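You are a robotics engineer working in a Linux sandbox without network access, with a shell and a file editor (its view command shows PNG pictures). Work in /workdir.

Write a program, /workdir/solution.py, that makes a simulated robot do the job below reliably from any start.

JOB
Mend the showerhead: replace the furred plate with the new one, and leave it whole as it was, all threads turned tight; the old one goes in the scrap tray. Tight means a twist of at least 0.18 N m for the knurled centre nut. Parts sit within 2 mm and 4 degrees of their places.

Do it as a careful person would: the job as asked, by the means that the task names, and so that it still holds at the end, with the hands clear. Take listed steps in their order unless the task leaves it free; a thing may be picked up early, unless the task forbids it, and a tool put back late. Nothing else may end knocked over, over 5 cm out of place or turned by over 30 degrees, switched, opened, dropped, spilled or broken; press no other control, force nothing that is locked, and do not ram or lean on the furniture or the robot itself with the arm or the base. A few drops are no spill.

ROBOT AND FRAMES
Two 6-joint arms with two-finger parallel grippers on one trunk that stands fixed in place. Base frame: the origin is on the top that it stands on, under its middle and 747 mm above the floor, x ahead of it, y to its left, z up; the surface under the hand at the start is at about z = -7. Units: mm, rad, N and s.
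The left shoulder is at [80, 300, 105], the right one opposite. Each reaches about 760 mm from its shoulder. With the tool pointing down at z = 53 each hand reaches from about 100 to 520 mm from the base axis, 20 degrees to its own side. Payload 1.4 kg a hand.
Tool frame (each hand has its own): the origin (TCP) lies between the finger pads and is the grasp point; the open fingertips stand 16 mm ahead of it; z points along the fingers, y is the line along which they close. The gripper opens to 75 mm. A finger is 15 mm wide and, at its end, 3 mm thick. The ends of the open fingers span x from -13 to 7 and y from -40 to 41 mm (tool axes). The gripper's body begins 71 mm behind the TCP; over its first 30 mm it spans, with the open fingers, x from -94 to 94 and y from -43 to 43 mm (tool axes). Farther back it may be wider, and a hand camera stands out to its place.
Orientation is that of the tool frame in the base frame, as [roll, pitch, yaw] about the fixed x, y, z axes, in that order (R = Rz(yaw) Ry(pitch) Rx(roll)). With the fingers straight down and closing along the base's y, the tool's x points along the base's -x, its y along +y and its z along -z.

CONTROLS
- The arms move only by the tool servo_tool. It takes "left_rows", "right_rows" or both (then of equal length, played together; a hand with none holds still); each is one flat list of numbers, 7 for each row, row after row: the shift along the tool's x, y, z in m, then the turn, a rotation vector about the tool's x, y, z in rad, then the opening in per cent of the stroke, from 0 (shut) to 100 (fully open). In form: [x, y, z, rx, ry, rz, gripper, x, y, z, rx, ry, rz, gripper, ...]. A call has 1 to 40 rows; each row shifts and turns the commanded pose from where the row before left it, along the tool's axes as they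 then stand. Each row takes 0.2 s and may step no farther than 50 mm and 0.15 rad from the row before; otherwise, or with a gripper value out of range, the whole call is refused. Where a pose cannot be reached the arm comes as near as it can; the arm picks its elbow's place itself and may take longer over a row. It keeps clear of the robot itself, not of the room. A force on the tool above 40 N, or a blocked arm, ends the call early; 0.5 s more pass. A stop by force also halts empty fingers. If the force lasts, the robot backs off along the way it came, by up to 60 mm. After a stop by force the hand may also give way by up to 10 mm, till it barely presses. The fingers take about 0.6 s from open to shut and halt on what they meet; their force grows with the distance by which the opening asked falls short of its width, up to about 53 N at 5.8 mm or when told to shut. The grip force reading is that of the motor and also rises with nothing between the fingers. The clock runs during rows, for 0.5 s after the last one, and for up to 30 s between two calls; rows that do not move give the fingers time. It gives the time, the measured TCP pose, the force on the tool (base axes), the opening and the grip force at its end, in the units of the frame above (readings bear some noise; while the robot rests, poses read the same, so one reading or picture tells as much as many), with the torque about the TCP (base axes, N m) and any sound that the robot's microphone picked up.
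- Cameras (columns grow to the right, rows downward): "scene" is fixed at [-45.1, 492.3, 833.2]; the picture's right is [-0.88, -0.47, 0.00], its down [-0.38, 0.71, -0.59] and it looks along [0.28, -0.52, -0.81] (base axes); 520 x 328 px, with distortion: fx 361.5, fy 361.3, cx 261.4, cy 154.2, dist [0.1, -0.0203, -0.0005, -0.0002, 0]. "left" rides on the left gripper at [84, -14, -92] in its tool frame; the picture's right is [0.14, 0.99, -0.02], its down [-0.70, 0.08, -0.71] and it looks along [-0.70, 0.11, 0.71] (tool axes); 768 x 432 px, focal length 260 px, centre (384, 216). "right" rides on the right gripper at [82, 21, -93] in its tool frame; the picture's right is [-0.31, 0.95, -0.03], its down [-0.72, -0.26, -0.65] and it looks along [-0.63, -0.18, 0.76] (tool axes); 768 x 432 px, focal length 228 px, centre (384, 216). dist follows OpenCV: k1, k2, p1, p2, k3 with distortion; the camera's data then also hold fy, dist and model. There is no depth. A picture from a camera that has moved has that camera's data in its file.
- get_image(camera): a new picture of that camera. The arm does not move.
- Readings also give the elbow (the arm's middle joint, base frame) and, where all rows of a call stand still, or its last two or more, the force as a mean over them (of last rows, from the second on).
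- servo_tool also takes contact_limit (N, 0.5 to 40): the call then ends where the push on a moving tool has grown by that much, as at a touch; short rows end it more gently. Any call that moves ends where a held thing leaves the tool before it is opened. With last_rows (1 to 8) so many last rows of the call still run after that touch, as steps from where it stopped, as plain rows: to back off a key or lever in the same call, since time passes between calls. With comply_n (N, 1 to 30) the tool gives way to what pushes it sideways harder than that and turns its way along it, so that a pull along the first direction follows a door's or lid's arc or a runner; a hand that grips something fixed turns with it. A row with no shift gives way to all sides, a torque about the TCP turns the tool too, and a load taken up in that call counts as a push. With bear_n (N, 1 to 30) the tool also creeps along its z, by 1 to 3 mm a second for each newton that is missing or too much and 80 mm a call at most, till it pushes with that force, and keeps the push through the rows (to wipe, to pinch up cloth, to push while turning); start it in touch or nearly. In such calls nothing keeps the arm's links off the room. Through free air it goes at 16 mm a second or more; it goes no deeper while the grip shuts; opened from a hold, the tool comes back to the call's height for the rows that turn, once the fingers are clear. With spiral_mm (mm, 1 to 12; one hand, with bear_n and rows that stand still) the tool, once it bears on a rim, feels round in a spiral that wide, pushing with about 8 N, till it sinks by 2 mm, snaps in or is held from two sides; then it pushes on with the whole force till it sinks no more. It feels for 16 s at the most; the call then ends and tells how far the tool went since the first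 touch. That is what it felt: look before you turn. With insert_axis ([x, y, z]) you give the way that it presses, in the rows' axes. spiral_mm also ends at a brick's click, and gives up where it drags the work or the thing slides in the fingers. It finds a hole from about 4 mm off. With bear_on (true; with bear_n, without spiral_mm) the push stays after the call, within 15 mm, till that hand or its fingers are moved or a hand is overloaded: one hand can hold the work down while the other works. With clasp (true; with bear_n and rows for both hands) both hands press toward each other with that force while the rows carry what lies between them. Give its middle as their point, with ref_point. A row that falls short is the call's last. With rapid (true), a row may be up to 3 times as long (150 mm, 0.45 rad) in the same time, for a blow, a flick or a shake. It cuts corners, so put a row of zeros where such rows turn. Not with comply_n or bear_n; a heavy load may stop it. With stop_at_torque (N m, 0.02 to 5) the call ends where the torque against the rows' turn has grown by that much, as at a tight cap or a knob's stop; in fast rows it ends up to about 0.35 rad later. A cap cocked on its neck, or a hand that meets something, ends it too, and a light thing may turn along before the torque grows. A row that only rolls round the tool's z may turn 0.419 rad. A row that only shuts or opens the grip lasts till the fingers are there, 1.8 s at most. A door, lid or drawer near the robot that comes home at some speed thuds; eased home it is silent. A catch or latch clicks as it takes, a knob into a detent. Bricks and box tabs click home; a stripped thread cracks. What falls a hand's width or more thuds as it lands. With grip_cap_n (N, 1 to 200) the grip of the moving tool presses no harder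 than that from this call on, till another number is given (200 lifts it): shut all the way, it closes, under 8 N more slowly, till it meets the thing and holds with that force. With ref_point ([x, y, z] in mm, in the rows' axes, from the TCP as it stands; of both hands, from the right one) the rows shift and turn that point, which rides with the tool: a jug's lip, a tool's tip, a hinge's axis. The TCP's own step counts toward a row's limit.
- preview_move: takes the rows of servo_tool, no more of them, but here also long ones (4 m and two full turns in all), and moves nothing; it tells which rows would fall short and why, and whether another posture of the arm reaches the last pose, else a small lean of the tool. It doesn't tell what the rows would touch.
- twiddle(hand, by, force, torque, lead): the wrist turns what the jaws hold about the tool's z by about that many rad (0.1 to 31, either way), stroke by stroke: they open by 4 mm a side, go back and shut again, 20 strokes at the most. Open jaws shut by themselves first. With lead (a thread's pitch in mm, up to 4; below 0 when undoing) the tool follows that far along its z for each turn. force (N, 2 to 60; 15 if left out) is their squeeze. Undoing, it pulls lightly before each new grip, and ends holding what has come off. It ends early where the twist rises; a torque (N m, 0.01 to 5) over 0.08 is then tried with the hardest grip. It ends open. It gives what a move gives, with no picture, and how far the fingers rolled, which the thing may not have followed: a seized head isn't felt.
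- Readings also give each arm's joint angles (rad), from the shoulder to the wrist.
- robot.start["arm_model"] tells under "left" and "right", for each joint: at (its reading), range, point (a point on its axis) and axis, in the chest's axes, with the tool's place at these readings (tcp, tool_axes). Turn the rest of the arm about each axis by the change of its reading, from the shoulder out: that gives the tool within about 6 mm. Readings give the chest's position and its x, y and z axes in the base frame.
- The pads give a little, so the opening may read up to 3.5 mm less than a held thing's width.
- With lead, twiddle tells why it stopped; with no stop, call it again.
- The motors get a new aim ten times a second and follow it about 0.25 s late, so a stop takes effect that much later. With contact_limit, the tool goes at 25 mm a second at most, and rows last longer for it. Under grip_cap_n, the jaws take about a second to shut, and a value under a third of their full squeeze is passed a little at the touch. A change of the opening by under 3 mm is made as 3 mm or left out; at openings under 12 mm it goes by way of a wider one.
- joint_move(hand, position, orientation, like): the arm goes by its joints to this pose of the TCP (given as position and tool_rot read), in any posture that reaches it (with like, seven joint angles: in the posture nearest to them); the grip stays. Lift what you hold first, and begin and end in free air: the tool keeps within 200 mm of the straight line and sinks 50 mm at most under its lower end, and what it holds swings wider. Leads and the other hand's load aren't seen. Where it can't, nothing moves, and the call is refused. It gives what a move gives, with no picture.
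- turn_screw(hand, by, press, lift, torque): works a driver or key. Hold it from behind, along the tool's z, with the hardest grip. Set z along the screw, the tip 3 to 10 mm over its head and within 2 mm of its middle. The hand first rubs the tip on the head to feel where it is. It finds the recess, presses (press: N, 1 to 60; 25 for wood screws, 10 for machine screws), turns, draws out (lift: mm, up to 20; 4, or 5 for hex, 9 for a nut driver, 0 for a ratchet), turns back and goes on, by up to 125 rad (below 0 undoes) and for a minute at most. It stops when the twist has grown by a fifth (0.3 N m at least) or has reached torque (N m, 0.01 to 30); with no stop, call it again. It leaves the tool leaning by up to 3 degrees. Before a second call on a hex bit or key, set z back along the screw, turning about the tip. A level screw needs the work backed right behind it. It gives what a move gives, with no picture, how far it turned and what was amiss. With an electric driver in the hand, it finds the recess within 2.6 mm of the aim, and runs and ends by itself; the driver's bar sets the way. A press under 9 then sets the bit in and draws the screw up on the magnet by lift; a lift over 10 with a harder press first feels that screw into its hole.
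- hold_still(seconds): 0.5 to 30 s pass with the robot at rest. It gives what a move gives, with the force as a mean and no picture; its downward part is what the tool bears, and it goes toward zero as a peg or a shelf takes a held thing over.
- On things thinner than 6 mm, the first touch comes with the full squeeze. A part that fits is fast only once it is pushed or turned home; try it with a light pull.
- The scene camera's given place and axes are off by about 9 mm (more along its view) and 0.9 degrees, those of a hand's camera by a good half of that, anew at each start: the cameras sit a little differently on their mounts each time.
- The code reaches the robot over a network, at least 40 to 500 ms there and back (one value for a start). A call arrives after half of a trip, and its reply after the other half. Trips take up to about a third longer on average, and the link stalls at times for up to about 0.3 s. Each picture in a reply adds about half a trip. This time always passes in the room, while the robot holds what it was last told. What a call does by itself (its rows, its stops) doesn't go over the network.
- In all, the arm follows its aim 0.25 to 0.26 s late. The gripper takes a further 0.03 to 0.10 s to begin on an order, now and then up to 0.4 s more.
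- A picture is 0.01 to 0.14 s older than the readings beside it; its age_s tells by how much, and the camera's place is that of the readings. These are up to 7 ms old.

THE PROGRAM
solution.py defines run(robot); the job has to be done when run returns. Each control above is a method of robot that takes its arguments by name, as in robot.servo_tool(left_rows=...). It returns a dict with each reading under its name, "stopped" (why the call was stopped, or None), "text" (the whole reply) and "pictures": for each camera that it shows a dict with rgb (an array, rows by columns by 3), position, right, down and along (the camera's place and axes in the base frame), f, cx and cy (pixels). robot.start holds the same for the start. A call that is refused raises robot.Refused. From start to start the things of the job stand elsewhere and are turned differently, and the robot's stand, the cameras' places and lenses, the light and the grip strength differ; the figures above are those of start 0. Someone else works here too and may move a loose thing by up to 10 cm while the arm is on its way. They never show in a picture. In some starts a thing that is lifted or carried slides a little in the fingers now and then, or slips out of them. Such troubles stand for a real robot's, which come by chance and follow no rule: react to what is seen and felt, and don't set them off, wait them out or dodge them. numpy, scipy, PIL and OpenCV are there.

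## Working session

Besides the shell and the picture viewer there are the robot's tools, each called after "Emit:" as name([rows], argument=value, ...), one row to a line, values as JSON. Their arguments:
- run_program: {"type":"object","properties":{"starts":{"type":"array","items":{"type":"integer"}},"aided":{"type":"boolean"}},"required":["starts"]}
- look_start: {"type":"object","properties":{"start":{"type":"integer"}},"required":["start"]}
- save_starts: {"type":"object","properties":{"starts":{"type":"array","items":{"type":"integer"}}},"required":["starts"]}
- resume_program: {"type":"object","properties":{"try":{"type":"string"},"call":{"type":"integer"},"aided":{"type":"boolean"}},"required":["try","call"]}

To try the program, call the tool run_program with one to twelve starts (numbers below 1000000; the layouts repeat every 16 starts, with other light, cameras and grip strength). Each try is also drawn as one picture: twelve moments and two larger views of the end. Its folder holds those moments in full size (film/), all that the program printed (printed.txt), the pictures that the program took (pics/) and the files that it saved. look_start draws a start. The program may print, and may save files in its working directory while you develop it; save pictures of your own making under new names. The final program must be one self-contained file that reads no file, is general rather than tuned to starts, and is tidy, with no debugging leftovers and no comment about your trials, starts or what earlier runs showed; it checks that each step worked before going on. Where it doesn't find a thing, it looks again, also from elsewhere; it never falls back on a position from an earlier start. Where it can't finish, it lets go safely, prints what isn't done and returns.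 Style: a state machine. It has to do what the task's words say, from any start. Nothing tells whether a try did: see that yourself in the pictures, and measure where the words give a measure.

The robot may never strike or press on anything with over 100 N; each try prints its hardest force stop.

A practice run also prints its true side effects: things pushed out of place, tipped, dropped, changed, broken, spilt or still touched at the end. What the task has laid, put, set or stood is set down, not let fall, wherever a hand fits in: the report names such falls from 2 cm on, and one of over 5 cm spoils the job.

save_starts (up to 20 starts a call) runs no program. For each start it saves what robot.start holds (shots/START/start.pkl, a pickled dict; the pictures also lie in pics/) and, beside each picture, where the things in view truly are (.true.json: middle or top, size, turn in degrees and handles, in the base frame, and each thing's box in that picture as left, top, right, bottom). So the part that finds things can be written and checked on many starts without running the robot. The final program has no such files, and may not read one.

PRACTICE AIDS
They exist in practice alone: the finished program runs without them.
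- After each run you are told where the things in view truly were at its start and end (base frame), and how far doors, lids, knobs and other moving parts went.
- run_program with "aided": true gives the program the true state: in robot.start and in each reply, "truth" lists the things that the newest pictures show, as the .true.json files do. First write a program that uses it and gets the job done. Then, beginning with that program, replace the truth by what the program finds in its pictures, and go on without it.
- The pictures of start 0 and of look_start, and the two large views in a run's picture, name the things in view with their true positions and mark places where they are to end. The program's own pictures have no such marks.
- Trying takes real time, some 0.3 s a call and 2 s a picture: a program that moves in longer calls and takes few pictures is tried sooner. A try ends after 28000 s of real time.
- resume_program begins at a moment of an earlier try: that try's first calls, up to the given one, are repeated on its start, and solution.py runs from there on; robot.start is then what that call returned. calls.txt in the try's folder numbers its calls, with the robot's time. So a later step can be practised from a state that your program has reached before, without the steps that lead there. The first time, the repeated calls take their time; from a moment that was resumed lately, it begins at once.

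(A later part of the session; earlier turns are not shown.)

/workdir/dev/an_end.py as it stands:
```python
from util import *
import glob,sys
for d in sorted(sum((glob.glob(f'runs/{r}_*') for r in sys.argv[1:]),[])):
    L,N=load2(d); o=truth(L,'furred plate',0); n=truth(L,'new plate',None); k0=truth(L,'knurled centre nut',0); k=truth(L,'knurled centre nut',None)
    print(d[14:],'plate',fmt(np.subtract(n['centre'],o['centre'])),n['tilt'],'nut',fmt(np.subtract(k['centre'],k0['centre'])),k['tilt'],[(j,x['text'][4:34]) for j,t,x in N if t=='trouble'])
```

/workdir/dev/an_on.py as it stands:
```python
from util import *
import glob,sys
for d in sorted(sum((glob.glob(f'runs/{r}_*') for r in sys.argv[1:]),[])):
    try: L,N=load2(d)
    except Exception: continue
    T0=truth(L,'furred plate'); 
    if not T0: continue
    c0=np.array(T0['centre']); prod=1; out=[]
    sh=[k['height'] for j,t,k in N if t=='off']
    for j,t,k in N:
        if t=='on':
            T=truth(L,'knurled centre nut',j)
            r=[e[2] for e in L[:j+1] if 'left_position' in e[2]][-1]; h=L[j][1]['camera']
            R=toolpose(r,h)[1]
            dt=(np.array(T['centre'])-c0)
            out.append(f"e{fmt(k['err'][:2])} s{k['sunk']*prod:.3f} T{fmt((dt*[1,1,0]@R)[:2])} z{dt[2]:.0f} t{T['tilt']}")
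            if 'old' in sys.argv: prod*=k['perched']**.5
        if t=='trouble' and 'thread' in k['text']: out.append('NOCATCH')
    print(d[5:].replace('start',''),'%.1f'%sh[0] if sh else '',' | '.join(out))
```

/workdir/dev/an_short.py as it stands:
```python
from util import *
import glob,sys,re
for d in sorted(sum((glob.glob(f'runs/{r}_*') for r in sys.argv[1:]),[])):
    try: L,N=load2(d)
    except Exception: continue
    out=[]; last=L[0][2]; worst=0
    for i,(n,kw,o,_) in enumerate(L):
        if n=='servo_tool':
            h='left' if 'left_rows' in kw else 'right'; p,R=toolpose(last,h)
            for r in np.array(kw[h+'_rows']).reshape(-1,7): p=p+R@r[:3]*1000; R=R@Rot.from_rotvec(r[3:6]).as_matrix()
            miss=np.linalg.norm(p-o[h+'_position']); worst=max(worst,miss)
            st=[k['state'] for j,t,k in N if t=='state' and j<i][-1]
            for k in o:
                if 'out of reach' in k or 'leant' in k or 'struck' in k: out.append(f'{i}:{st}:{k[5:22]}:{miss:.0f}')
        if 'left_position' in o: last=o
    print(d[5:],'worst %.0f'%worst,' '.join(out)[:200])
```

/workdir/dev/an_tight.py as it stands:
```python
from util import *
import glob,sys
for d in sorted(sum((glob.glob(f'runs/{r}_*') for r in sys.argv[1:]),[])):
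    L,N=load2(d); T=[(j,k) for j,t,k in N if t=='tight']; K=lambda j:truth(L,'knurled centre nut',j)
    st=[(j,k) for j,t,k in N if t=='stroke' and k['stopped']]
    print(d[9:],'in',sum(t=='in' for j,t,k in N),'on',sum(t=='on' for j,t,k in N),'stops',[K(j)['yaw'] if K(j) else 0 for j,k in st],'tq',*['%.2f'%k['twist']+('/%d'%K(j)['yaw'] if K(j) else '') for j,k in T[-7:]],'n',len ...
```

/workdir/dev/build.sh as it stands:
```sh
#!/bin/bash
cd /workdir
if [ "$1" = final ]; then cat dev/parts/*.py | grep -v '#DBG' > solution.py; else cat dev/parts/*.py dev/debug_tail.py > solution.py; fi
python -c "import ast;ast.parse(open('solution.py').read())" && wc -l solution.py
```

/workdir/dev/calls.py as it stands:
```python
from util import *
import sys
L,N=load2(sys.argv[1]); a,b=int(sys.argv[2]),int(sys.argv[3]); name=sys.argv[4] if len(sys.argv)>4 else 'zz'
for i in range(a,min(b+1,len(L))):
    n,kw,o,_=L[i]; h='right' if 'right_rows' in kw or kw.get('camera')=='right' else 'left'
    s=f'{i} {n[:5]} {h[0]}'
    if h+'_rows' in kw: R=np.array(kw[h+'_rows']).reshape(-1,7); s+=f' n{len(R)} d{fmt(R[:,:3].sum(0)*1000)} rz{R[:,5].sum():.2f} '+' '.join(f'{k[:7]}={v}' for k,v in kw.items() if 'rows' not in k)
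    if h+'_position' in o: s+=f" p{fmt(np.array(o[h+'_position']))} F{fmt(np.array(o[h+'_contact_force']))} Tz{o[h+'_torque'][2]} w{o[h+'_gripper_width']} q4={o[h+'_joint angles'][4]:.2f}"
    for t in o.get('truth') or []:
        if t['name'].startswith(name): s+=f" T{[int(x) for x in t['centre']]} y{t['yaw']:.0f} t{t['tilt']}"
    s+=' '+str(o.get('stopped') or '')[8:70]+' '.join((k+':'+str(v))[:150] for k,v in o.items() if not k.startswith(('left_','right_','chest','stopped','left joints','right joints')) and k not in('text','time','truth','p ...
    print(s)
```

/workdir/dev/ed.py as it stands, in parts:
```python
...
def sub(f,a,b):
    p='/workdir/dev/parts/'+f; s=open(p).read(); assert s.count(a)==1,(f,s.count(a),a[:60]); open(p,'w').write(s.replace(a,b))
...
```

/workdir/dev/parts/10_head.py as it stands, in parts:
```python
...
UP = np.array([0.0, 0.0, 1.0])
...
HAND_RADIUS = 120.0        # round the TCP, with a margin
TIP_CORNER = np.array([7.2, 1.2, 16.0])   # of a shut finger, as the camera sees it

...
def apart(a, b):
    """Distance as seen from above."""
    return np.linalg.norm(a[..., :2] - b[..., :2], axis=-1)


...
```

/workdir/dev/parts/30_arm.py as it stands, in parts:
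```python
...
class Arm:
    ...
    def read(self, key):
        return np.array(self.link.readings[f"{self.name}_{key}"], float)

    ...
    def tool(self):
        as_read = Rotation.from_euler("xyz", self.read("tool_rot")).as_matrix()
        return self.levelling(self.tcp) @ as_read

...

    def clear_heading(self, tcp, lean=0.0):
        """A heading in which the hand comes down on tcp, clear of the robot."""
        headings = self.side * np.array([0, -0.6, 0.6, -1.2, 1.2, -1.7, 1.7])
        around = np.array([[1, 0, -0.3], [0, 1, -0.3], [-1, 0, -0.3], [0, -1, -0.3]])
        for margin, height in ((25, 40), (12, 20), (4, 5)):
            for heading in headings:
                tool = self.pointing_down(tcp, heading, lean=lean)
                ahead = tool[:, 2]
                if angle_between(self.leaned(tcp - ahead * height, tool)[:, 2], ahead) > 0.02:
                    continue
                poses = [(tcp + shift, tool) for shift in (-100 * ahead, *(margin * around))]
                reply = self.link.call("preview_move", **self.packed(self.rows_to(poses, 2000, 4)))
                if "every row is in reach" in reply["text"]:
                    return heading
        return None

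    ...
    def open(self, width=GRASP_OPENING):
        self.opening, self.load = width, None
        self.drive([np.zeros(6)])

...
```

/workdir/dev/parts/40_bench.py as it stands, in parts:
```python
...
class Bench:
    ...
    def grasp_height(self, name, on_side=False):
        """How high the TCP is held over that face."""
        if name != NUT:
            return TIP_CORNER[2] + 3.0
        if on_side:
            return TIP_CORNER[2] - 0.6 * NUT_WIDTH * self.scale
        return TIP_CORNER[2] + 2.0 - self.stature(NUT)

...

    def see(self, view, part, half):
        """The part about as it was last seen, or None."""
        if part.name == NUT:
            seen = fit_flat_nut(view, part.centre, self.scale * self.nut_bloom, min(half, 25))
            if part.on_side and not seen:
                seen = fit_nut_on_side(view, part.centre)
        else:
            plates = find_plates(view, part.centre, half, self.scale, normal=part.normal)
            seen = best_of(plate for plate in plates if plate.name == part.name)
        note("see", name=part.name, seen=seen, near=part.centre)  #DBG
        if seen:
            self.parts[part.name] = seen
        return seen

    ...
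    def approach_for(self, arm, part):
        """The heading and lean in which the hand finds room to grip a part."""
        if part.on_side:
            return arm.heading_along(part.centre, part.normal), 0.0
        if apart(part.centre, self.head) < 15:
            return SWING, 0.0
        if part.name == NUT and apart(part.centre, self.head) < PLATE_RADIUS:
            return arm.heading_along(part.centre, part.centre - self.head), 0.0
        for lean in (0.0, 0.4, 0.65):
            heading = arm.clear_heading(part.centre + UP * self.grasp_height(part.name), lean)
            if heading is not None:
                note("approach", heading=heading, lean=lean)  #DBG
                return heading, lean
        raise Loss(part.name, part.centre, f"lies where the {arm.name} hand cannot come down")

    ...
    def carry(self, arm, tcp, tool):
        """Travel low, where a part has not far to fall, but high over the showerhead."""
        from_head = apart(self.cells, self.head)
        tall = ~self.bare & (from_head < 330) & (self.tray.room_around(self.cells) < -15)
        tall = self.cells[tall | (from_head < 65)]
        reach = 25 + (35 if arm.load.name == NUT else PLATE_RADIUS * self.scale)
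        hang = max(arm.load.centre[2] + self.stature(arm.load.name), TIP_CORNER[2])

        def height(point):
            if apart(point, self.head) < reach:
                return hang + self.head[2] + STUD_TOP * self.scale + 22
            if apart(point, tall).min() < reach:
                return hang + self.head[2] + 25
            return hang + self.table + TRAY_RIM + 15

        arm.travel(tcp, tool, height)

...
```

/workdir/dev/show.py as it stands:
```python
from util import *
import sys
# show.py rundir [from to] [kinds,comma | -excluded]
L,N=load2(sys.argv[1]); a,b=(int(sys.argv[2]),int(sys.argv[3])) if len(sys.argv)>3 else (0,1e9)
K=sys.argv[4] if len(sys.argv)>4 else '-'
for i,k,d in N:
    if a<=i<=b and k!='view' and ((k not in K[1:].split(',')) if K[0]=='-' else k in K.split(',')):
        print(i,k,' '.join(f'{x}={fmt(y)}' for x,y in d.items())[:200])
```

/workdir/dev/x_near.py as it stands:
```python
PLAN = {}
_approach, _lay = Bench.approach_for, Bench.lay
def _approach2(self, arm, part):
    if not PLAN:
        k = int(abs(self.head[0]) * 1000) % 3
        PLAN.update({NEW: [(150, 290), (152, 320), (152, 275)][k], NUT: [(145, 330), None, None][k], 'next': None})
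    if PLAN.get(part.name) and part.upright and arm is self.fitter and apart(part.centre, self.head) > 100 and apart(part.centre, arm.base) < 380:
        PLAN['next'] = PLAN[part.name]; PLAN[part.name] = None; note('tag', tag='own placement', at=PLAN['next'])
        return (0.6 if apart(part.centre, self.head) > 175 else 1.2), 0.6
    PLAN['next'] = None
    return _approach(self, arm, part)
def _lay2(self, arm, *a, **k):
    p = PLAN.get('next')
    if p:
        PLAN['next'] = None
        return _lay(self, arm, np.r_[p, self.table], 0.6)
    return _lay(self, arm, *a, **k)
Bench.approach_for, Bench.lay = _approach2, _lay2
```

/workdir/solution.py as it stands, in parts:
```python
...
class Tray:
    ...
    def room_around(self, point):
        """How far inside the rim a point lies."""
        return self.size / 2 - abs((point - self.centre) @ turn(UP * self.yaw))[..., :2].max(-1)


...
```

```bash
cd /workdir/dev && python - <<'E'
from ed import *
sub('10_head.py','''TIP_CORNER = np''','''BODY_EDGE = np.array([-94.0, 0.0, -85.0])   # the gripper's lowest part when the hand leans
TIP_CORNER = np''')
sub('30_arm.py','''    def clear_heading(self, tcp, lean=0.0):
        """A heading in which the hand comes down on tcp, clear of the robot."""
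''','''    def clear_heading(self, tcp, lean=0.0, obstacles=None):
        """A heading to come down on tcp, clear of the robot and, if leaning, of the obstacles."""
''')
sub('30_arm.py','''                ahead = tool[:, 2]
''','''                ahead = tool[:, 2]
                if lean and apart(tcp + tool @ BODY_EDGE, obstacles).min() < 40:
                    continue
''')
sub('40_bench.py','''        for lean in (0.0, 0.4, 0.65):
            heading = arm.clear_heading(part.centre + UP * self.grasp_height(part.name), lean)
''','''        tcp = part.centre + UP * self.grasp_height(part.name)
        for lean in (0.0, 0.4, 0.65):
            heading = arm.clear_heading(tcp, lean, self.tall_cells())
''')
sub('40_bench.py','''        from_head = apart(self.cells, self.head)
        tall = ~self.bare & (from_head < 330) & (self.tray.room_around(self.cells) < -15)
        tall = self.cells[tall | (from_head < 65)]
''','''        tall = self.tall_cells()
''')
sub('40_bench.py','''    def see(self, view, part, half):''','''    def tall_cells(self):
        """Where the showerhead, or whatever else covers the mat near it, stands."""
        from_head = apart(self.cells, self.head)
        covered = ~self.bare & (from_head < 330) & (self.tray.room_around(self.cells) < -15)
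        return self.cells[covered | (from_head < 65)]

    def see(self, view, part, half):''')
E
cd .. && python - <<'E'
s=open('dev/x_near.py').read()
s=s.replace("""apart(part.centre, arm.base) < 380:
""","""apart(part.centre, arm.base) < 300 and (h := arm.clear_heading(part.centre + UP * 19, 0.6, self.tall_cells())) is not None:
""").replace("return (0.6 if apart(part.centre, self.head) > 175 else 1.2), 0.6","return h, 0.6")
open('dev/x_near.py','w').write(s)
E
dev/build.sh && cat dev/x_near.py >> solution.py && python dev/smoke.py | tail -3
```

```text
1606 solution.py
undefined set()
replayed 61
```

Emit:
run_program(starts=[51200,51201,51202,51203,51204,51215], aided=true)

```text
start 51200: the program ran to its end; ended at 900 s after 520 calls; force stops 0; side effects: none; picture: runs/042_start51200/film.png
truly, at the start (base frame, mm): new plate middle [214.0, 308.0, 3.0], turned -82.0 degrees; knurled centre nut middle [253.0, 119.0, 77.0], turned -91.0 degrees; furred plate middle [253.0, 119.0, 58.0], turned -83.0 degrees; scrap tray top [239.0, -238.0, -3.0], turned -117.0 degrees; scrap tray middle [239.0, -238.0, 5.0], turned -117.0 degrees; polishing cloth middle [657.0, -396.0, 3.0], turned -89.0 degrees; leaflet middle [548.0, 10.0, 136.0], turned -92.0 degrees; cream cleaner middle [496.0, 650.0, 95.0], turned -58.0 degrees
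truly, at the end (base frame, mm): new plate middle [253.0, 120.0, 58.0], turned -32.0 degrees; knurled centre nut middle [253.0, 119.0, 76.0], turned -46.0 degrees; furred plate middle [237.0, -242.0, 7.0], turned 132.0 degrees; scrap tray top [239.0, -238.0, -3.0], turned -117.0 degrees; scrap tray middle [239.0, -238.0, 5.0], turned -117.0 degrees; cream cleaner middle [496.0, 650.0, 95.0], turned -58.0 degrees
Trouble while taking the new plate: the new plate does not lie as it was last seen.
The showerhead is mended.

start 51201: the program ran to its end; ended at 887 s after 550 calls; force stops 0; side effects: none; picture: runs/042_start51201/film.png
truly, at the start (base frame, mm): new plate middle [252.0, 413.0, 8.0], turned 167.0 degrees; knurled centre nut middle [290.0, 218.0, 83.0], turned -159.0 degrees; furred plate middle [290.0, 218.0, 64.0], turned -76.0 degrees; scrap tray top [393.0, -83.0, 2.0], turned -96.0 degrees; scrap tray middle [393.0, -83.0, 11.0], turned -96.0 degrees; cream cleaner middle [496.0, 795.0, 96.0], turned -105.0 degrees; polishing cloth middle [759.0, -240.0, 8.0], turned -82.0 degrees
truly, at the end (base frame, mm): new plate middle [290.0, 219.0, 64.0], turned -95.0 degrees; knurled centre nut middle [290.0, 218.0, 82.0], turned 63.0 degrees; furred plate middle [394.0, -87.0, 12.0], turned 127.0 degrees; scrap tray top [393.0, -83.0, 2.0], turned -96.0 degrees; scrap tray middle [393.0, -83.0, 11.0], turned -96.0 degrees
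Trouble while taking the new plate: the new plate slipped out of the fingers.
The showerhead is mended.

start 51202: the program ran to its end; ended at 972 s after 596 calls; force stops 0; side effects: none; picture: runs/042_start51202/film.png
truly, at the start (base frame, mm): new plate middle [307.0, 363.0, 2.0], turned -75.0 degrees; knurled centre nut middle [260.0, 147.0, 72.0], turned 144.0 degrees; furred plate middle [260.0, 147.0, 55.0], turned -89.0 degrees; scrap tray top [259.0, -210.0, -3.0], turned -70.0 degrees; scrap tray middle [259.0, -210.0, 5.0], turned -70.0 degrees; polishing cloth middle [606.0, -404.0, 3.0], turned -95.0 degrees; leaflet middle [497.0, -10.0, 118.0], turned -103.0 degrees; cream cleaner middle [633.0, 585.0, 88.0], turned -86.0 degrees
truly, at the end (base frame, mm): new plate middle [260.0, 147.0, 55.0], turned 10.0 degrees; knurled centre nut middle [260.0, 147.0, 72.0], turned -157.0 degrees; scrap tray middle [259.0, -210.0, 5.0], turned -70.0 degrees; polishing cloth middle [606.0, -404.0, 3.0], turned -95.0 degrees
Trouble while taking the new plate: the new plate slipped out of the fingers.
The showerhead is mended.

start 51203: the program ran to its end; ended at 876 s after 652 calls; force stops 0; side effects: none; picture: runs/042_start51203/film.png
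truly, at the start (base frame, mm): new plate middle [294.0, 317.0, 3.0], turned -78.0 degrees; knurled centre nut middle [272.0, 139.0, 78.0], turned 16.0 degrees; furred plate middle [272.0, 139.0, 59.0], turned -96.0 degrees; scrap tray top [287.0, -231.0, -3.0], turned -89.0 degrees; leaflet middle [512.0, 188.0, 126.0], turned -91.0 degrees; scrap tray middle [287.0, -231.0, 6.0], turned -89.0 degrees; polishing cloth middle [554.0, -451.0, 3.0], turned -102.0 degrees; cream cleaner middle [627.0, 580.0, 102.0], turned -34.0 degrees
truly, at the end (base frame, mm): new plate middle [272.0, 140.0, 59.0], turned -113.0 degrees; knurled centre nut middle [272.0, 139.0, 76.0], turned -150.0 degrees; furred plate middle [284.0, -235.0, 7.0], turned 85.0 degrees; scrap tray top [287.0, -231.0, -3.0], turned -89.0 degrees; scrap tray middle [287.0, -231.0, 6.0], turned -89.0 degrees; polishing cloth middle [554.0, -451.0, 3.0], turned -102.0 degrees; leaflet middle [512.0, 188.0, 126.0], turned -91.0 degrees
truly, parts that move: cream cleaner flip lid turns from 0 (shut) to 150 (open) degrees: -0 at the start, -0 to -0 on the way, -0 at the end
Trouble while taking the new plate: the new plate slipped out of the fingers.
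Trouble while taking the new plate: the new plate slipped out of the fingers.
The showerhead is mended.

start 51204: the program ran to its end; ended at 1085 s after 654 calls; force stops 0; side effects: none; picture: runs/042_start51204/film.png
truly, at the start (base frame, mm): new plate middle [208.0, 326.0, 2.0], turned -18.0 degrees; knurled centre nut middle [398.0, 218.0, 78.0], turned -105.0 degrees; furred plate middle [398.0, 218.0, 59.0], turned -105.0 degrees; scrap tray top [232.0, -110.0, -4.0], turned -114.0 degrees; polishing cloth middle [585.0, -412.0, 2.0], turned -111.0 degrees; scrap tray middle [232.0, -110.0, 5.0], turned -114.0 degrees; leaflet middle [624.0, 19.0, 128.0], turned -99.0 degrees
truly, at the end (base frame, mm): new plate middle [397.0, 218.0, 59.0], turned 126.0 degrees; knurled centre nut middle [398.0, 218.0, 78.0], turned -33.0 degrees; furred plate middle [238.0, -114.0, 6.0], turned 53.0 degrees; scrap tray top [232.0, -110.0, -4.0], turned -114.0 degrees; scrap tray middle [232.0, -110.0, 5.0], turned -114.0 degrees; polishing cloth middle [585.0, -412.0, 2.0], turned -111.0 degrees
Trouble while finding the parts: the plates and the tray were not all seen.
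The showerhead is mended.

start 51215: the program ran to its end; ended at 801 s after 542 calls; force stops 0; side effects: none; picture: runs/042_start51215/film.png
truly, at the start (base frame, mm): new plate middle [199.0, 216.0, 8.0], turned 71.0 degrees; knurled centre nut middle [351.0, 128.0, 78.0], turned -89.0 degrees; furred plate middle [351.0, 128.0, 61.0], turned -89.0 degrees; scrap tray top [375.0, -232.0, 3.0], turned -116.0 degrees; scrap tray middle [375.0, -232.0, 12.0], turned -116.0 degrees; leaflet middle [604.0, 102.0, 128.0], turned -79.0 degrees; polishing cloth middle [704.0, -419.0, 9.0], turned -95.0 degrees
truly, at the end (base frame, mm): new plate middle [350.0, 128.0, 61.0], turned -83.0 degrees; knurled centre nut middle [351.0, 128.0, 78.0], turned -3.0 degrees; furred plate middle [372.0, -237.0, 12.0], turned 98.0 degrees; scrap tray top [375.0, -232.0, 3.0], turned -116.0 degrees; scrap tray middle [375.0, -232.0, 12.0], turned -116.0 degrees
The showerhead is mended.
```

```bash
cd /workdir; python dev/an_end.py 042 | cut -c1-200; python dev/an_end.py 041 | cut -c1-200; python dev/an_tight.py 042 | cut -c1-160; python dev/an_short.py 042 | cut -c1-200; python dev/an_on.py 042 | cut -c1-200; for d in runs/042_*; do echo == $d $(python dev/show.py $d 0 9999 approach,tag | grep -v "lean=0$" | cut -c1-70); done
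```

```text
51200 plate [0.00 1.00 0.00] 0 nut [0.00 0.00 -1.00] 0 [(313, 'new plate does not lie as it w')]
51201 plate [0.00 1.00 0.00] 0 nut [0.00 0.00 -1.00] 0 [(264, 'new plate slipped out of the f')]
51202 plate [0.00 0.00 0.00] 0 nut [0.00 0.00 0.00] 0 [(299, 'new plate slipped out of the f')]
51203 plate [0.00 1.00 0.00] 0 nut [0.0 0.0 -2.0] 0 [(342, 'new plate slipped out of the f'), (387, 'new plate slipped out of the f')]
51204 plate [-1.00 0.00 0.00] 0 nut [0.00 0.00 0.00] 0 [(51, 'plates and the tray were not a')]
51215 plate [-1.00 0.00 0.00] 0 nut [0.00 0.00 0.00] 0 []
50008 plate [0.00 0.00 0.00] 0 nut [0.00 0.00 -1.00] 0 [(272, 'new plate is not where it was')]
50009 plate [-1.00 1.00 0.00] 0 nut [0.00 0.00 -1.00] 0 [(283, 'left arm was stopped in row 4 ')]
50010 plate [0.00 1.00 0.00] 0 nut [0.0 0.0 -2.0] 0 []
50011 plate [-1.00 0.00 0.00] 0 nut [0.00 0.00 -1.00] 0 [(525, 'nut slipped out of the fingers'), (538, 'nut does not lie as it was las')]
50012 plate [0.00 1.00 0.00] 0 nut [0.00 0.00 -1.00] 0 [(322, 'new plate does not lie as it w')]
50013 plate [0.00 1.00 0.00] 0 nut [0.0 0.0 -2.0] 0 [(216, 'furred plate does not lie as i')]
50014 plate [0.00 1.00 0.00] 0 nut [0.00 0.00 -1.00] 0 []
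50015 plate [-1.00 0.00 0.00] 0 nut [0.00 0.00 0.00] 0 []
50016 plate [0.00 0.00 0.00] 0 nut [0.00 0.00 -1.00] 0 [(302, 'new plate does not lie as it w')]
50020 plate [-1.00 0.00 0.00] 0 nut [0.00 0.00 0.00] 0 [(272, 'new plate does not lie as it w')]
640003 plate [0.00 0.00 0.00] 0 nut [0.0 0.0 -2.0] 0 []
640004 plate [0.00 0.00 0.00] 0 nut [0.00 0.00 0.00] 0 [(374, 'fingers did not close on the n')]
start51200 in 1 on 1 stops [-43.0] tq 0.15/-43 0.25/-43 0.32/-43 0.39/-44 0.38/-45 0.44/-45 0.47/-46 n 9 room [79, 79]
start51201 in 1 on 3 stops [65.0] tq 0.25/65 0.09/65 0.33/65 0.39/65 0.32/65 0.40/64 0.47/63 n 12 room [74, 75]
start51202 in 2 on 2 stops [-154.0] tq 0.18/-154 0.27/-154 0.32/-154 0.33/-154 0.33/-155 0.43/-156 0.49/-157 n 8 room [75, 76]
start51203 in 1 on 1 stops [-147.0] tq 0.11/-147 0.29/-147 0.36/-148 0.49/-149 0.47/-150 n 5 room [72, 72]
start51204 in 1 on 2 stops [-31.0] tq 0.15/-31 0.37/-31 0.42/-31 0.50/-33 n 4 room [72, 77]
start51215 in 1 on 1 stops [0.0] tq 0.21/0 0.27/0 0.30/-1 0.39/-2 0.33/-2 0.42/-2 0.43/-3 n 7 room [69, 70]
042_start51200 worst 16 
042_start51201 worst 67 
042_start51202 worst 53 
042_start51203 worst 114 300:TAKE_NEW:hand out of reach:2 469:TAKE_NUT:hand out of reach:1
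042_start51204 worst 131 35:SURVEY:hand out of reach:9 37:SURVEY:hand out of reach:123 57:SURVEY:hand out of reach:116 61:SURVEY:hand out of reach:65 65:SURVEY:hand out of reach:89 67:SURVEY:hand out 
042_start51215 worst 19 
042_51200 38.0 e[0.07 -0.89] s1.002 T[0.00 0.00] z27 t0
042_51201 35.2 e[-4.8 -1.7] s1.055 T[-1.9 -1.2] z29 t1 | e[-4.1 1.1] s1.056 T[-0.87 0.49] z29 t2 | e[-0.00 -0.73] s1.005 T[0.00 0.00] z25 t0
042_51202 35.4 e[-2.7 -1.1] s1.044 T[-0.0 -1.4] z26 t0 | e[-0.55 0.51] s1.007 T[0.00 0.00] z23 t0
042_51203 35.9 e[0.75 -0.09] s0.999 T[0.00 0.00] z24 t0
042_51204 38.1 e[-2.7 -0.2] s1.022 T[-1.8 0.8] z29 t1 | e[0.4 -1.3] s0.993 T[0.00 0.00] z27 t0
042_51215 35.3 e[-0.38 -0.72] s1.001 T[0.00 0.00] z23 t0
== runs/042_start51200 309 tag tag=own placement at=(152 275)
== runs/042_start51201 248 tag tag=own placement at=(150 290) 309 tag tag=own placement at=(145 330) 370 approach heading=0.6 lean=0.4
== runs/042_start51202 279 tag tag=own placement at=(150 290) 359 tag tag=own placement at=(145 330) 419 approach heading=0.6 lean=0.4
== runs/042_start51203 271 tag tag=own placement at=(150 290) 328 approach heading=0.6 lean=0.4 372 approach heading=0.6 lean=0.4 437 tag tag=own placement at=(145 330) 499 approach heading=0.6 lean=0.4
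== runs/042_start51204 318 tag tag=own placement at=(152 320) 406 approach heading=0.6 lean=0.65
== runs/042_start51215 265 tag tag=own placement at=(152 320) 335 approach heading=0.6 lean=0.4
```

```bash
cd /workdir && cat dev/parts/20_view.py dev/parts/22_plate.py dev/parts/26_tray.py
```

```text
# --------------------------------------------------------------------- vision

class View:
    """A hand camera's picture, as log colours, with the pose it was taken from."""

    def __init__(self, picture, tcp, tool, width, mount_shift):
        self.log = np.log(picture["rgb"].astype(np.float32) + 8.0)
        self.tcp, self.tool, self.width = tcp, tool, width
        self.origin = np.asarray(picture["position"]) + tool @ mount_shift
        axes = np.column_stack([picture[k] for k in ("right", "down", "along")])
        self.axes = Rotation.from_matrix(axes).as_matrix()
        self.focal = picture["f"]
        self.middle = np.array([picture["cx"], picture["cy"]]) - 0.5
        fingers = np.array([[[10, side * (width / 2 + y), z]
                             for y in (6, 9, 12) for side in (-1, 1)]
                            for z in (-30, -35, -40, -45)])
        self.grey = np.median(self.sample(tcp + fingers @ tool.T), axis=(0, 1))

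    def project(self, points):
        local = (points - self.origin) @ self.axes
        return local[..., :2] / np.maximum(local[..., 2:], 1.0) * self.focal + self.middle

    def sample(self, points):
        """Log colours at a 2-D array of points in space."""
        pixels = np.clip(self.project(points), -9, 9999).astype(np.float32)
        return cv2.remap(self.log, pixels, None, cv2.INTER_LINEAR,
                         borderMode=cv2.BORDER_REPLICATE)

    def shows(self, points):
        pixels = self.project(points)
        return ((pixels > 1) & (pixels < np.array(self.log.shape[1::-1]) - 2)).all(-1)

    def on_mat(self, points):
        """Where the green mat shows.  The grey fingers give the white balance."""
        green = np.array([-0.65, 1.0, -0.35])
        mat = max(np.percentile((self.log[::4, ::4] - self.grey) @ green, 80), 0.08)
        greenness = blur((self.sample(points) - self.grey) @ green, 1.0)
        return (greenness > 0.45 * mat) & self.shows(points)


def plane_grid(centre, half, step, axes=np.eye(3)):
    """Points of a square on the plane spanned by the first two axes."""
    ticks = np.arange(-round(half / step), round(half / step) + 1) * step
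    return centre + ticks[:, None, None] * axes[:, 0] + ticks[None, :, None] * axes[:, 1]


def wedge_tip(contrast, mask):
    """Row and column of the top of a wedge, to a fraction of a pixel."""
    rows, cols = np.nonzero(mask)
    top = rows.min()
    level = 0.5 * np.median(contrast[top + 8:top + 24][mask[top + 8:top + 24]])
    near = cv2.dilate(mask.astype(np.uint8), np.ones((7, 7))) > 0
    solid = near & (contrast > level)
    top = np.argmax(solid.sum(1) >= 4)
    return np.array([top - 0.5, np.nonzero(solid[top:top + 4])[1].mean()])


def find_mount_shift(opened, shut):
    """How far the camera sits from its given place, in the tool frame.

    The two views differ only in the opening.  Returns None unless all three
    fingertips (two open, one shut) stand out and agree with each other.
    """
    step, half = 0.25, 70.0
    camera = (opened.origin - opened.tcp) @ opened.tool
    corner = TIP_CORNER * [1, 0, 1]
    ray = (corner - camera) * [1, 0, 1]
    axes = np.column_stack([np.cross(ray, [0, 1, 0]) / norm(ray), [0, 1, 0]])
    grid = plane_grid(corner, half, step, axes)[180:400]
    light = [blur(v.sample(v.tcp + grid @ v.tool.T), 1.5).max(-1) for v in (opened, shut)]
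    change = light[1] - light[0]
    change -= np.median(change)
    tips = []
    for contrast, wanted in ((change, 2), (-change, 1)):
        mask = cv2.morphologyEx((contrast > 0.15).astype(np.uint8), cv2.MORPH_OPEN, np.ones((5, 5)))
        count, labels, stats, _ = cv2.connectedComponentsWithStats(mask)
        wedges = [k for k in 1 + np.argsort(-stats[1:, 4])[:wanted]
                  if stats[k, 1] > 0 and stats[k, 3] > 30 and stats[k, 4] > 600]
        if len(wedges) < wanted:
            return None
        tips += [grid[0, 0] + axes @ wedge_tip(contrast, labels == k) * step for k in wedges]
    one, other, both = tips
    ratio = (opened.width + 2 * TIP_CORNER[1]) / norm(one - other)
    level = abs((one - other) @ axes[:, 0]) < 2.5
    if not (level and 0.7 < ratio < 1.35 and norm((one + other) / 2 - both) < 1.0):
        return None
    return corner - ((one + other + 2 * both) / 4 - camera) * ratio - camera


@dataclass
class Seen:
    """A round part: the middle and normal of a plate's nozzle face or the nut's top."""
    name: str
    centre: np.ndarray
    normal: np.ndarray
    quality: float = 1.0

    @property
    def upright(self):
        return self.normal[2] > 0.5

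    @property
    def on_side(self):
        return abs(self.normal[2]) <= 0.5

    @property
    def up(self):
        """The side from which it is gripped."""
        return self.normal if self.upright else UP


NOZZLES = np.array([[radius * np.cos(a), radius * np.sin(a), 0.0]
                    for radius, count in NOZZLE_RINGS
                    for a in np.arange(count) * 2 * np.pi / count])


def nozzle_response(colours, step):
    """Nozzles are bluer than the face around them, on the old plate and the new."""
    blue = colours[..., 2] - colours[..., 0]
    size = int(4.5 / step) * 2 + 1
    disc = cv2.getStructuringElement(cv2.MORPH_ELLIPSE, (size, size))
    dots = cv2.morphologyEx(blur(blue, 0.7 / step), cv2.MORPH_TOPHAT, disc)
    return blur(dots, 1.2 / step) - blur(dots, 2.4 / step)


def ring_candidates(view, centre, axes, half, scales):
    """Places on a plane that show rings of dots: (score, centre, scale, phase)."""
    grid = plane_grid(centre, half + 50, 1.0, axes)
    dots = nozzle_response(view.sample(grid), 1.0) * view.shows(grid)
    dots /= np.sqrt(blur(dots ** 2, 4.0)) + 0.003
    size = fft.next_fast_len(len(grid))
    spectrum = fft.fft2(dots, (size, size))
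    ticks = np.fft.fftfreq(size, 1 / size).astype(np.float32)
    radii = np.hypot(ticks[:, None], ticks[None, :])
    angles = np.arctan2(ticks[None, :], ticks[:, None])
    found = []
    for scale in scales:
        waves = []
        for radius, count in NOZZLE_RINGS[1:]:
            near = abs(radii - radius * scale) < 3
            ring = np.exp(-0.5 * (radii[near] - radius * scale) ** 2)
            kernel = np.zeros((size, size), np.complex64)
            kernel[near] = ring / ring.sum() * np.exp(1j * count * angles[near])
            wave = fft.ifft2(spectrum * fft.fft2(kernel))
            waves.append(wave[50:len(grid) - 50, 50:len(grid) - 50])
        score = np.sqrt(abs(waves[0]) * abs(waves[1]))
        for i, j in np.argwhere((score > 0.2) & (score == cv2.dilate(score, np.ones((15, 15))))):
            phases = (np.angle(waves[1][i, j]) + 2 * np.pi * np.arange(3)) / 36
            phase = max(phases, key=lambda a: np.cos(24 * a - np.angle(waves[0][i, j])))
            found.append((score[i, j], grid[i + 50, j + 50], scale, phase))
    return sorted(found, key=lambda candidate: -candidate[0])


def fit_plate(view, centre, axes, scale):
    """Refine a plate's pose on its nozzles.  None if too few of them agree."""
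    step, half = 0.4, 50.0
    ticks = np.arange(-6, 7)
    cells = np.round((NOZZLES[:, :2] + half) / step).astype(int)
    for tolerance in (1.0, 0.5, 0.25, 0.2):
        grid = plane_grid(centre, half, step, axes * scale)
        dots = nozzle_response(view.sample(grid), step)
        model, spots = [], []
        for nozzle, (i, j) in zip(NOZZLES, cells):
            window = dots[i - 6:i + 7, j - 6:j + 7]
            a, b = np.unravel_index(window.argmax(), window.shape)
            if 0 < a < 12 and 0 < b < 12 and window[a, b] > 0.005 and view.shows(grid[i, j]):
                weight = np.maximum(window - 0.6 * window[a, b], 0)
                shift = np.array([weight.sum(1) @ ticks, weight.sum(0) @ ticks]) / weight.sum()
                model.append(nozzle * scale)
                spots.append(grid[i, j] + axes[:, :2] @ shift * step * scale)
        if len(model) < 28:
            return None
        model, rays = np.array(model), np.array(spots) - view.origin

        def misses(x):
            frame = turn(x[3:] / 50) @ axes
            eye, along = (view.origin - centre - x[:3]) @ frame, rays @ frame
            return (eye - along * eye[2] / along[:, 2:] - model)[:, :2].ravel()

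        fit = least_squares(misses, np.zeros(6), loss="cauchy", f_scale=tolerance, max_nfev=30)
        centre, axes = centre + fit.x[:3], turn(fit.x[3:] / 50) @ axes
    good = np.hypot(*fit.fun.reshape(-1, 2).T) < 0.55
    if good.sum() < 32:
        return None
    on = view.sample((centre + model[good] @ axes.T)[None])[0]
    beside = model[good] * (1 - 4.5 * scale / np.linalg.norm(model[good], axis=1))[:, None]
    red, green, blue = np.median(on - view.sample((centre + beside @ axes.T)[None])[0], axis=0)
    if red < -0.03 and green - red > 0.07 and green > 0.5 * red:
        name = NEW
    elif red > 0 and blue > 0.06:
        name = OLD
    else:
        return None
    seen = Seen(name, centre, axes[:, 2], good.sum() / len(NOZZLES))
    seen.dbg = (red, green, blue, np.median(np.hypot(*fit.fun.reshape(-1, 2).T)[good]))  #DBG
    return seen


def find_plates(view, centre, half, scale, spread=0.11, normal=UP):
    """Plates whose faces lie about in the given plane, within half of centre."""
    axes = swing(UP, normal)
    steps = round(spread / 0.035)
    scales = scale * np.exp(0.035 * np.arange(-steps, steps + 1))
    plates, failures = [], 0
    for _, spot, size, phase in ring_candidates(view, centre, axes, half, scales):
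        spot = view.origin + (spot - view.origin) * scale / size
        if any(angle_between(spot - view.origin, p.centre - view.origin) < 0.08 for p in plates):
            continue
        plate = fit_plate(view, spot, axes @ turn(UP * phase), scale)
        if plate:
            plate.score = _  #DBG
            plates.append(plate)
        else:
            failures += 1
            if failures == 10:
                break
    return plates


@dataclass
class Tray:
    """The square, red scrap tray; its centre is level with the rim."""
    centre: np.ndarray
    size: float
    yaw: float
    quality: float

    def room_around(self, point):
        """How far inside the rim a point lies."""
        return self.size / 2 - abs((point - self.centre) @ turn(UP * self.yaw))[..., :2].max(-1)


def find_tray(view, centre, half, sizes=TRAY_SIZES):
    """The square that covers the red and spares the mat; part of it may be hidden."""
    step = 3.0 if half < 200 else 6.0
    grid = plane_grid(centre, half + 120, step)
    colours = view.sample(grid) - view.grey
    red = (blur(colours[..., 0] - colours[..., 1], 0.7) > 0.45) & view.shows(grid)
    inside = np.float32(red) - view.on_mat(grid)
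    prior = -1e-4 * apart(grid, centre) - (apart(grid, centre) > half)
    trays = []
    for size in sizes:
        for yaw in np.radians(np.arange(0, 90, 5)):
            across = abs(plane_grid(np.zeros(3), 150, step) @ turn(UP * yaw)).max(-1)
            square = np.clip((size / 2 - across) / step + 0.5, 0, 1)
            border = (across < size / 2 + 20) - square
            score = cv2.filter2D(inside, -1, square) - cv2.filter2D(np.float32(red), -1, border)
            score = score / square.sum() + prior
            cell = np.unravel_index(score.argmax(), score.shape)
            if score[cell] > 0.15:
                trays.append(Tray(grid[cell], size, yaw, score[cell]))
    return max(trays, key=lambda tray: tray.quality * tray.size ** 2, default=None)
```

```bash
cd /workdir && python dev/calls.py runs/042_start51204 30 75 | grep servo | cut -c1-250 | head -24
```

```text
31 servo l n10 d[7.7 -140.5 -2.1] rz0.70  p[185.0 140.1 182.2] F[1.8 -1.3 0.8] Tz0.05 w0.0 q4=1.50 
33 servo l n15 d[-76.3 107.3 16.1] rz1.01  p[311.6 83.7 169.5] F[-2.6 0.6 -2.9] Tz0.04 w0.0 q4=1.48 
35 servo l n11 d[296.2 34.0 -6.0] rz-0.82  p[351.4 382.4 174.8] F[-3.7 -1.5 -2.5] Tz0.05 w0.0 q4=1.48 left hand out of reach, approached as far as the arm can:row 10 (row 10: joint 4 at its end (1 is at the shoulder); short by 12.0 mm and 0.035 rad)
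37 servo l n29 d[-43.8 -146.0 3.2] rz-2.03  p[361.8 324.5 165.6] F[-4.1 1.1 -3.2] Tz-0.03 w0.0 q4=1.47 left hand out of reach, approached as far as the arm can:row 11 (row 11: joint 4 at its end (1 is at the shoulder); short by 7.0 mm and 0.07 rad)
39 servo l n14 d[138.3 102.5 3.6] rz-1.16  p[209.9 433.4 167.4] F[2.3 1.1 1.0] Tz-0.04 w0.0 q4=1.50 
40 servo r n3 d[-0.7 20.3 -11.9] rz-0.09  p[224.6 -414.0 169.5] F[-2.2 1.8 -1.9] Tz-0.01 w0.0 q4=1.50 
42 servo r n12 d[6.9 160.7 -10.4] rz-0.81  p[257.4 -260.0 178.7] F[1.1 -0.2 -0.9] Tz-0.02 w0.0 q4=1.51 
44 servo r n10 d[7.8 139.6 -1.6] rz-0.70  p[184.9 -142.3 182.1] F[3.6 3.3 3.0] Tz-0.04 w0.0 q4=1.51 
46 servo r n15 d[-78.2 -107.3 15.6] rz-1.00  p[310.6 -87.1 171.8] F[-2.0 0.2 -1.3] Tz-0.01 w0.0 q4=1.50 
48 servo r n11 d[292.8 -36.8 -2.0] rz0.81  p[347.8 -388.1 170.7] F[-2.7 0.9 -1.3] Tz-0.01 w0.0 q4=1.50 
50 servo r n28 d[-46.0 151.4 0.9] rz2.00  p[380.3 -203.4 170.2] F[0.40 -1.00 -0.30] Tz-0.01 w0.0 q4=1.50 
52 servo r n14 d[-22.4 -279.3 4.4] rz-0.20  p[208.6 -429.6 164.1] F[1.4 0.2 1.0] Tz-0.05 w0.0 q4=1.49 
53 servo l n3 d[1.2 -25.4 -3.5] rz0.09  p[221.3 411.9 168.5] F[-0.5 1.3 -1.0] Tz-0.01 w0.0 q4=1.50 
55 servo l n12 d[3.6 -158.3 -11.5] rz0.82  p[255.9 255.0 179.7] F[-1.5 0.0 -4.3] Tz0.09 w0.0 q4=1.51 
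57 servo l n10 d[9.1 -134.3 0.3] rz0.71  p[250.7 238.5 180.6] F[2.3 0.5 -1.2] Tz0.04 w0.0 q4=1.51 left hand out of reach, approached as far as the arm can:row 3 (row 3: joint 4 at its end (1 is at the shoulder); short by 17.0 mm and 0.087 rad)
59 servo l n15 d[-144.3 -17.5 14.7] rz1.62  p[312.8 83.1 171.8] F[-1.9 2.6 -3.1] Tz0.07 w0.0 q4=1.48 
61 servo l n11 d[296.8 36.5 -5.5] rz-0.79  p[344.3 324.1 174.1] F[-1.9 -0.3 -3.2] Tz0.02 w0.0 q4=1.49 left hand out of reach, approached as far as the arm can:row 9 (row 9: joint 4 at its end (1 is at the shoulder); short by 35.0 mm and 0.087 rad)
63 servo l n28 d[-48.7 -89.6 4.3] rz-2.19  p[382.9 203.6 164.3] F[2.7 -0.1 0.3] Tz0.0 w0.0 q4=1.47 
65 servo l n14 d[-76.9 153.4 2.7] rz0.65  p[373.1 288.7 158.5] F[2.7 -1.0 0.1] Tz0.03 w0.0 q4=1.47 left hand out of reach, approached as far as the arm can:row 8 (row 8: joint 4 at its end (1 is at the shoulder); short by 15.0 mm and 0.052 rad)
67 servo l n9 d[17.0 -63.9 -1.7] rz0.82  p[366.1 261.8 158.3] F[-1.5 -0.1 -2.1] Tz0.06 w0.0 q4=1.47 left hand out of reach, approached as far as the arm can:row 5 (row 5: joint 4 at its end (1 is at the shoulder); short by 10.0 mm and 0.122 rad)
69 servo l n11 d[-20.4 -179.6 8.6] rz0.87  p[360.9 164.6 149.9] F[-3.9 2.1 -3.2] Tz0.04 w0.0 q4=1.46 left hand out of reach, approached as far as the arm can:row 8 (row 8: joint 4 at its end (1 is at the shoulder); short by 31.0 mm and 0.14 rad)
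71 servo l n8 d[-8.9 -197.7 1.1] rz0.76  p[325.8 102.1 150.5] F[-2.4 2.0 -2.6] Tz0.05 w0.0 q4=1.46 left hand out of reach, approached as far as the arm can:row 4 (row 4: joint 4 at its end (1 is at the shoulder); short by 34.0 mm and 0.14 rad)
73 servo l n16 d[126.2 303.7 -17.3] rz-1.21  p[208.0 442.1 170.1] F[0.3 -1.2 -2.8] Tz-0.07 w0.0 q4=1.50 left hand out of reach, approached as far as the arm can:row 16 (row 16: joint 4 at its end (1 is at the shoulder); short by 6.0 mm and 0.0 rad)
74 servo r n3 d[-1.8 23.3 -6.3] rz-0.10  p[221.5 -411.9 168.2] F[-1.8 1.9 -2.5] Tz-0.03 w0.0 q4=1.50 
```

```bash
cd /workdir && dev/build.sh final && python dev/smoke.py | tail -2; awk 'length>100' solution.py | wc -l; grep -n -i -E 'note\(|DBG|pickle|open\(["'"'"']|truth|start [0-9]|trial' solution.py; python -m pyflakes solution.py 2>&1 | head; rm -rf dev/parts_v4; cp -r dev/parts dev/parts_v4; cp solution.py dev/solution_v4_final.py
```

```text
1520 solution.py
undefined set()
replayed 61
0
python3.13: No module named pyflakes
```

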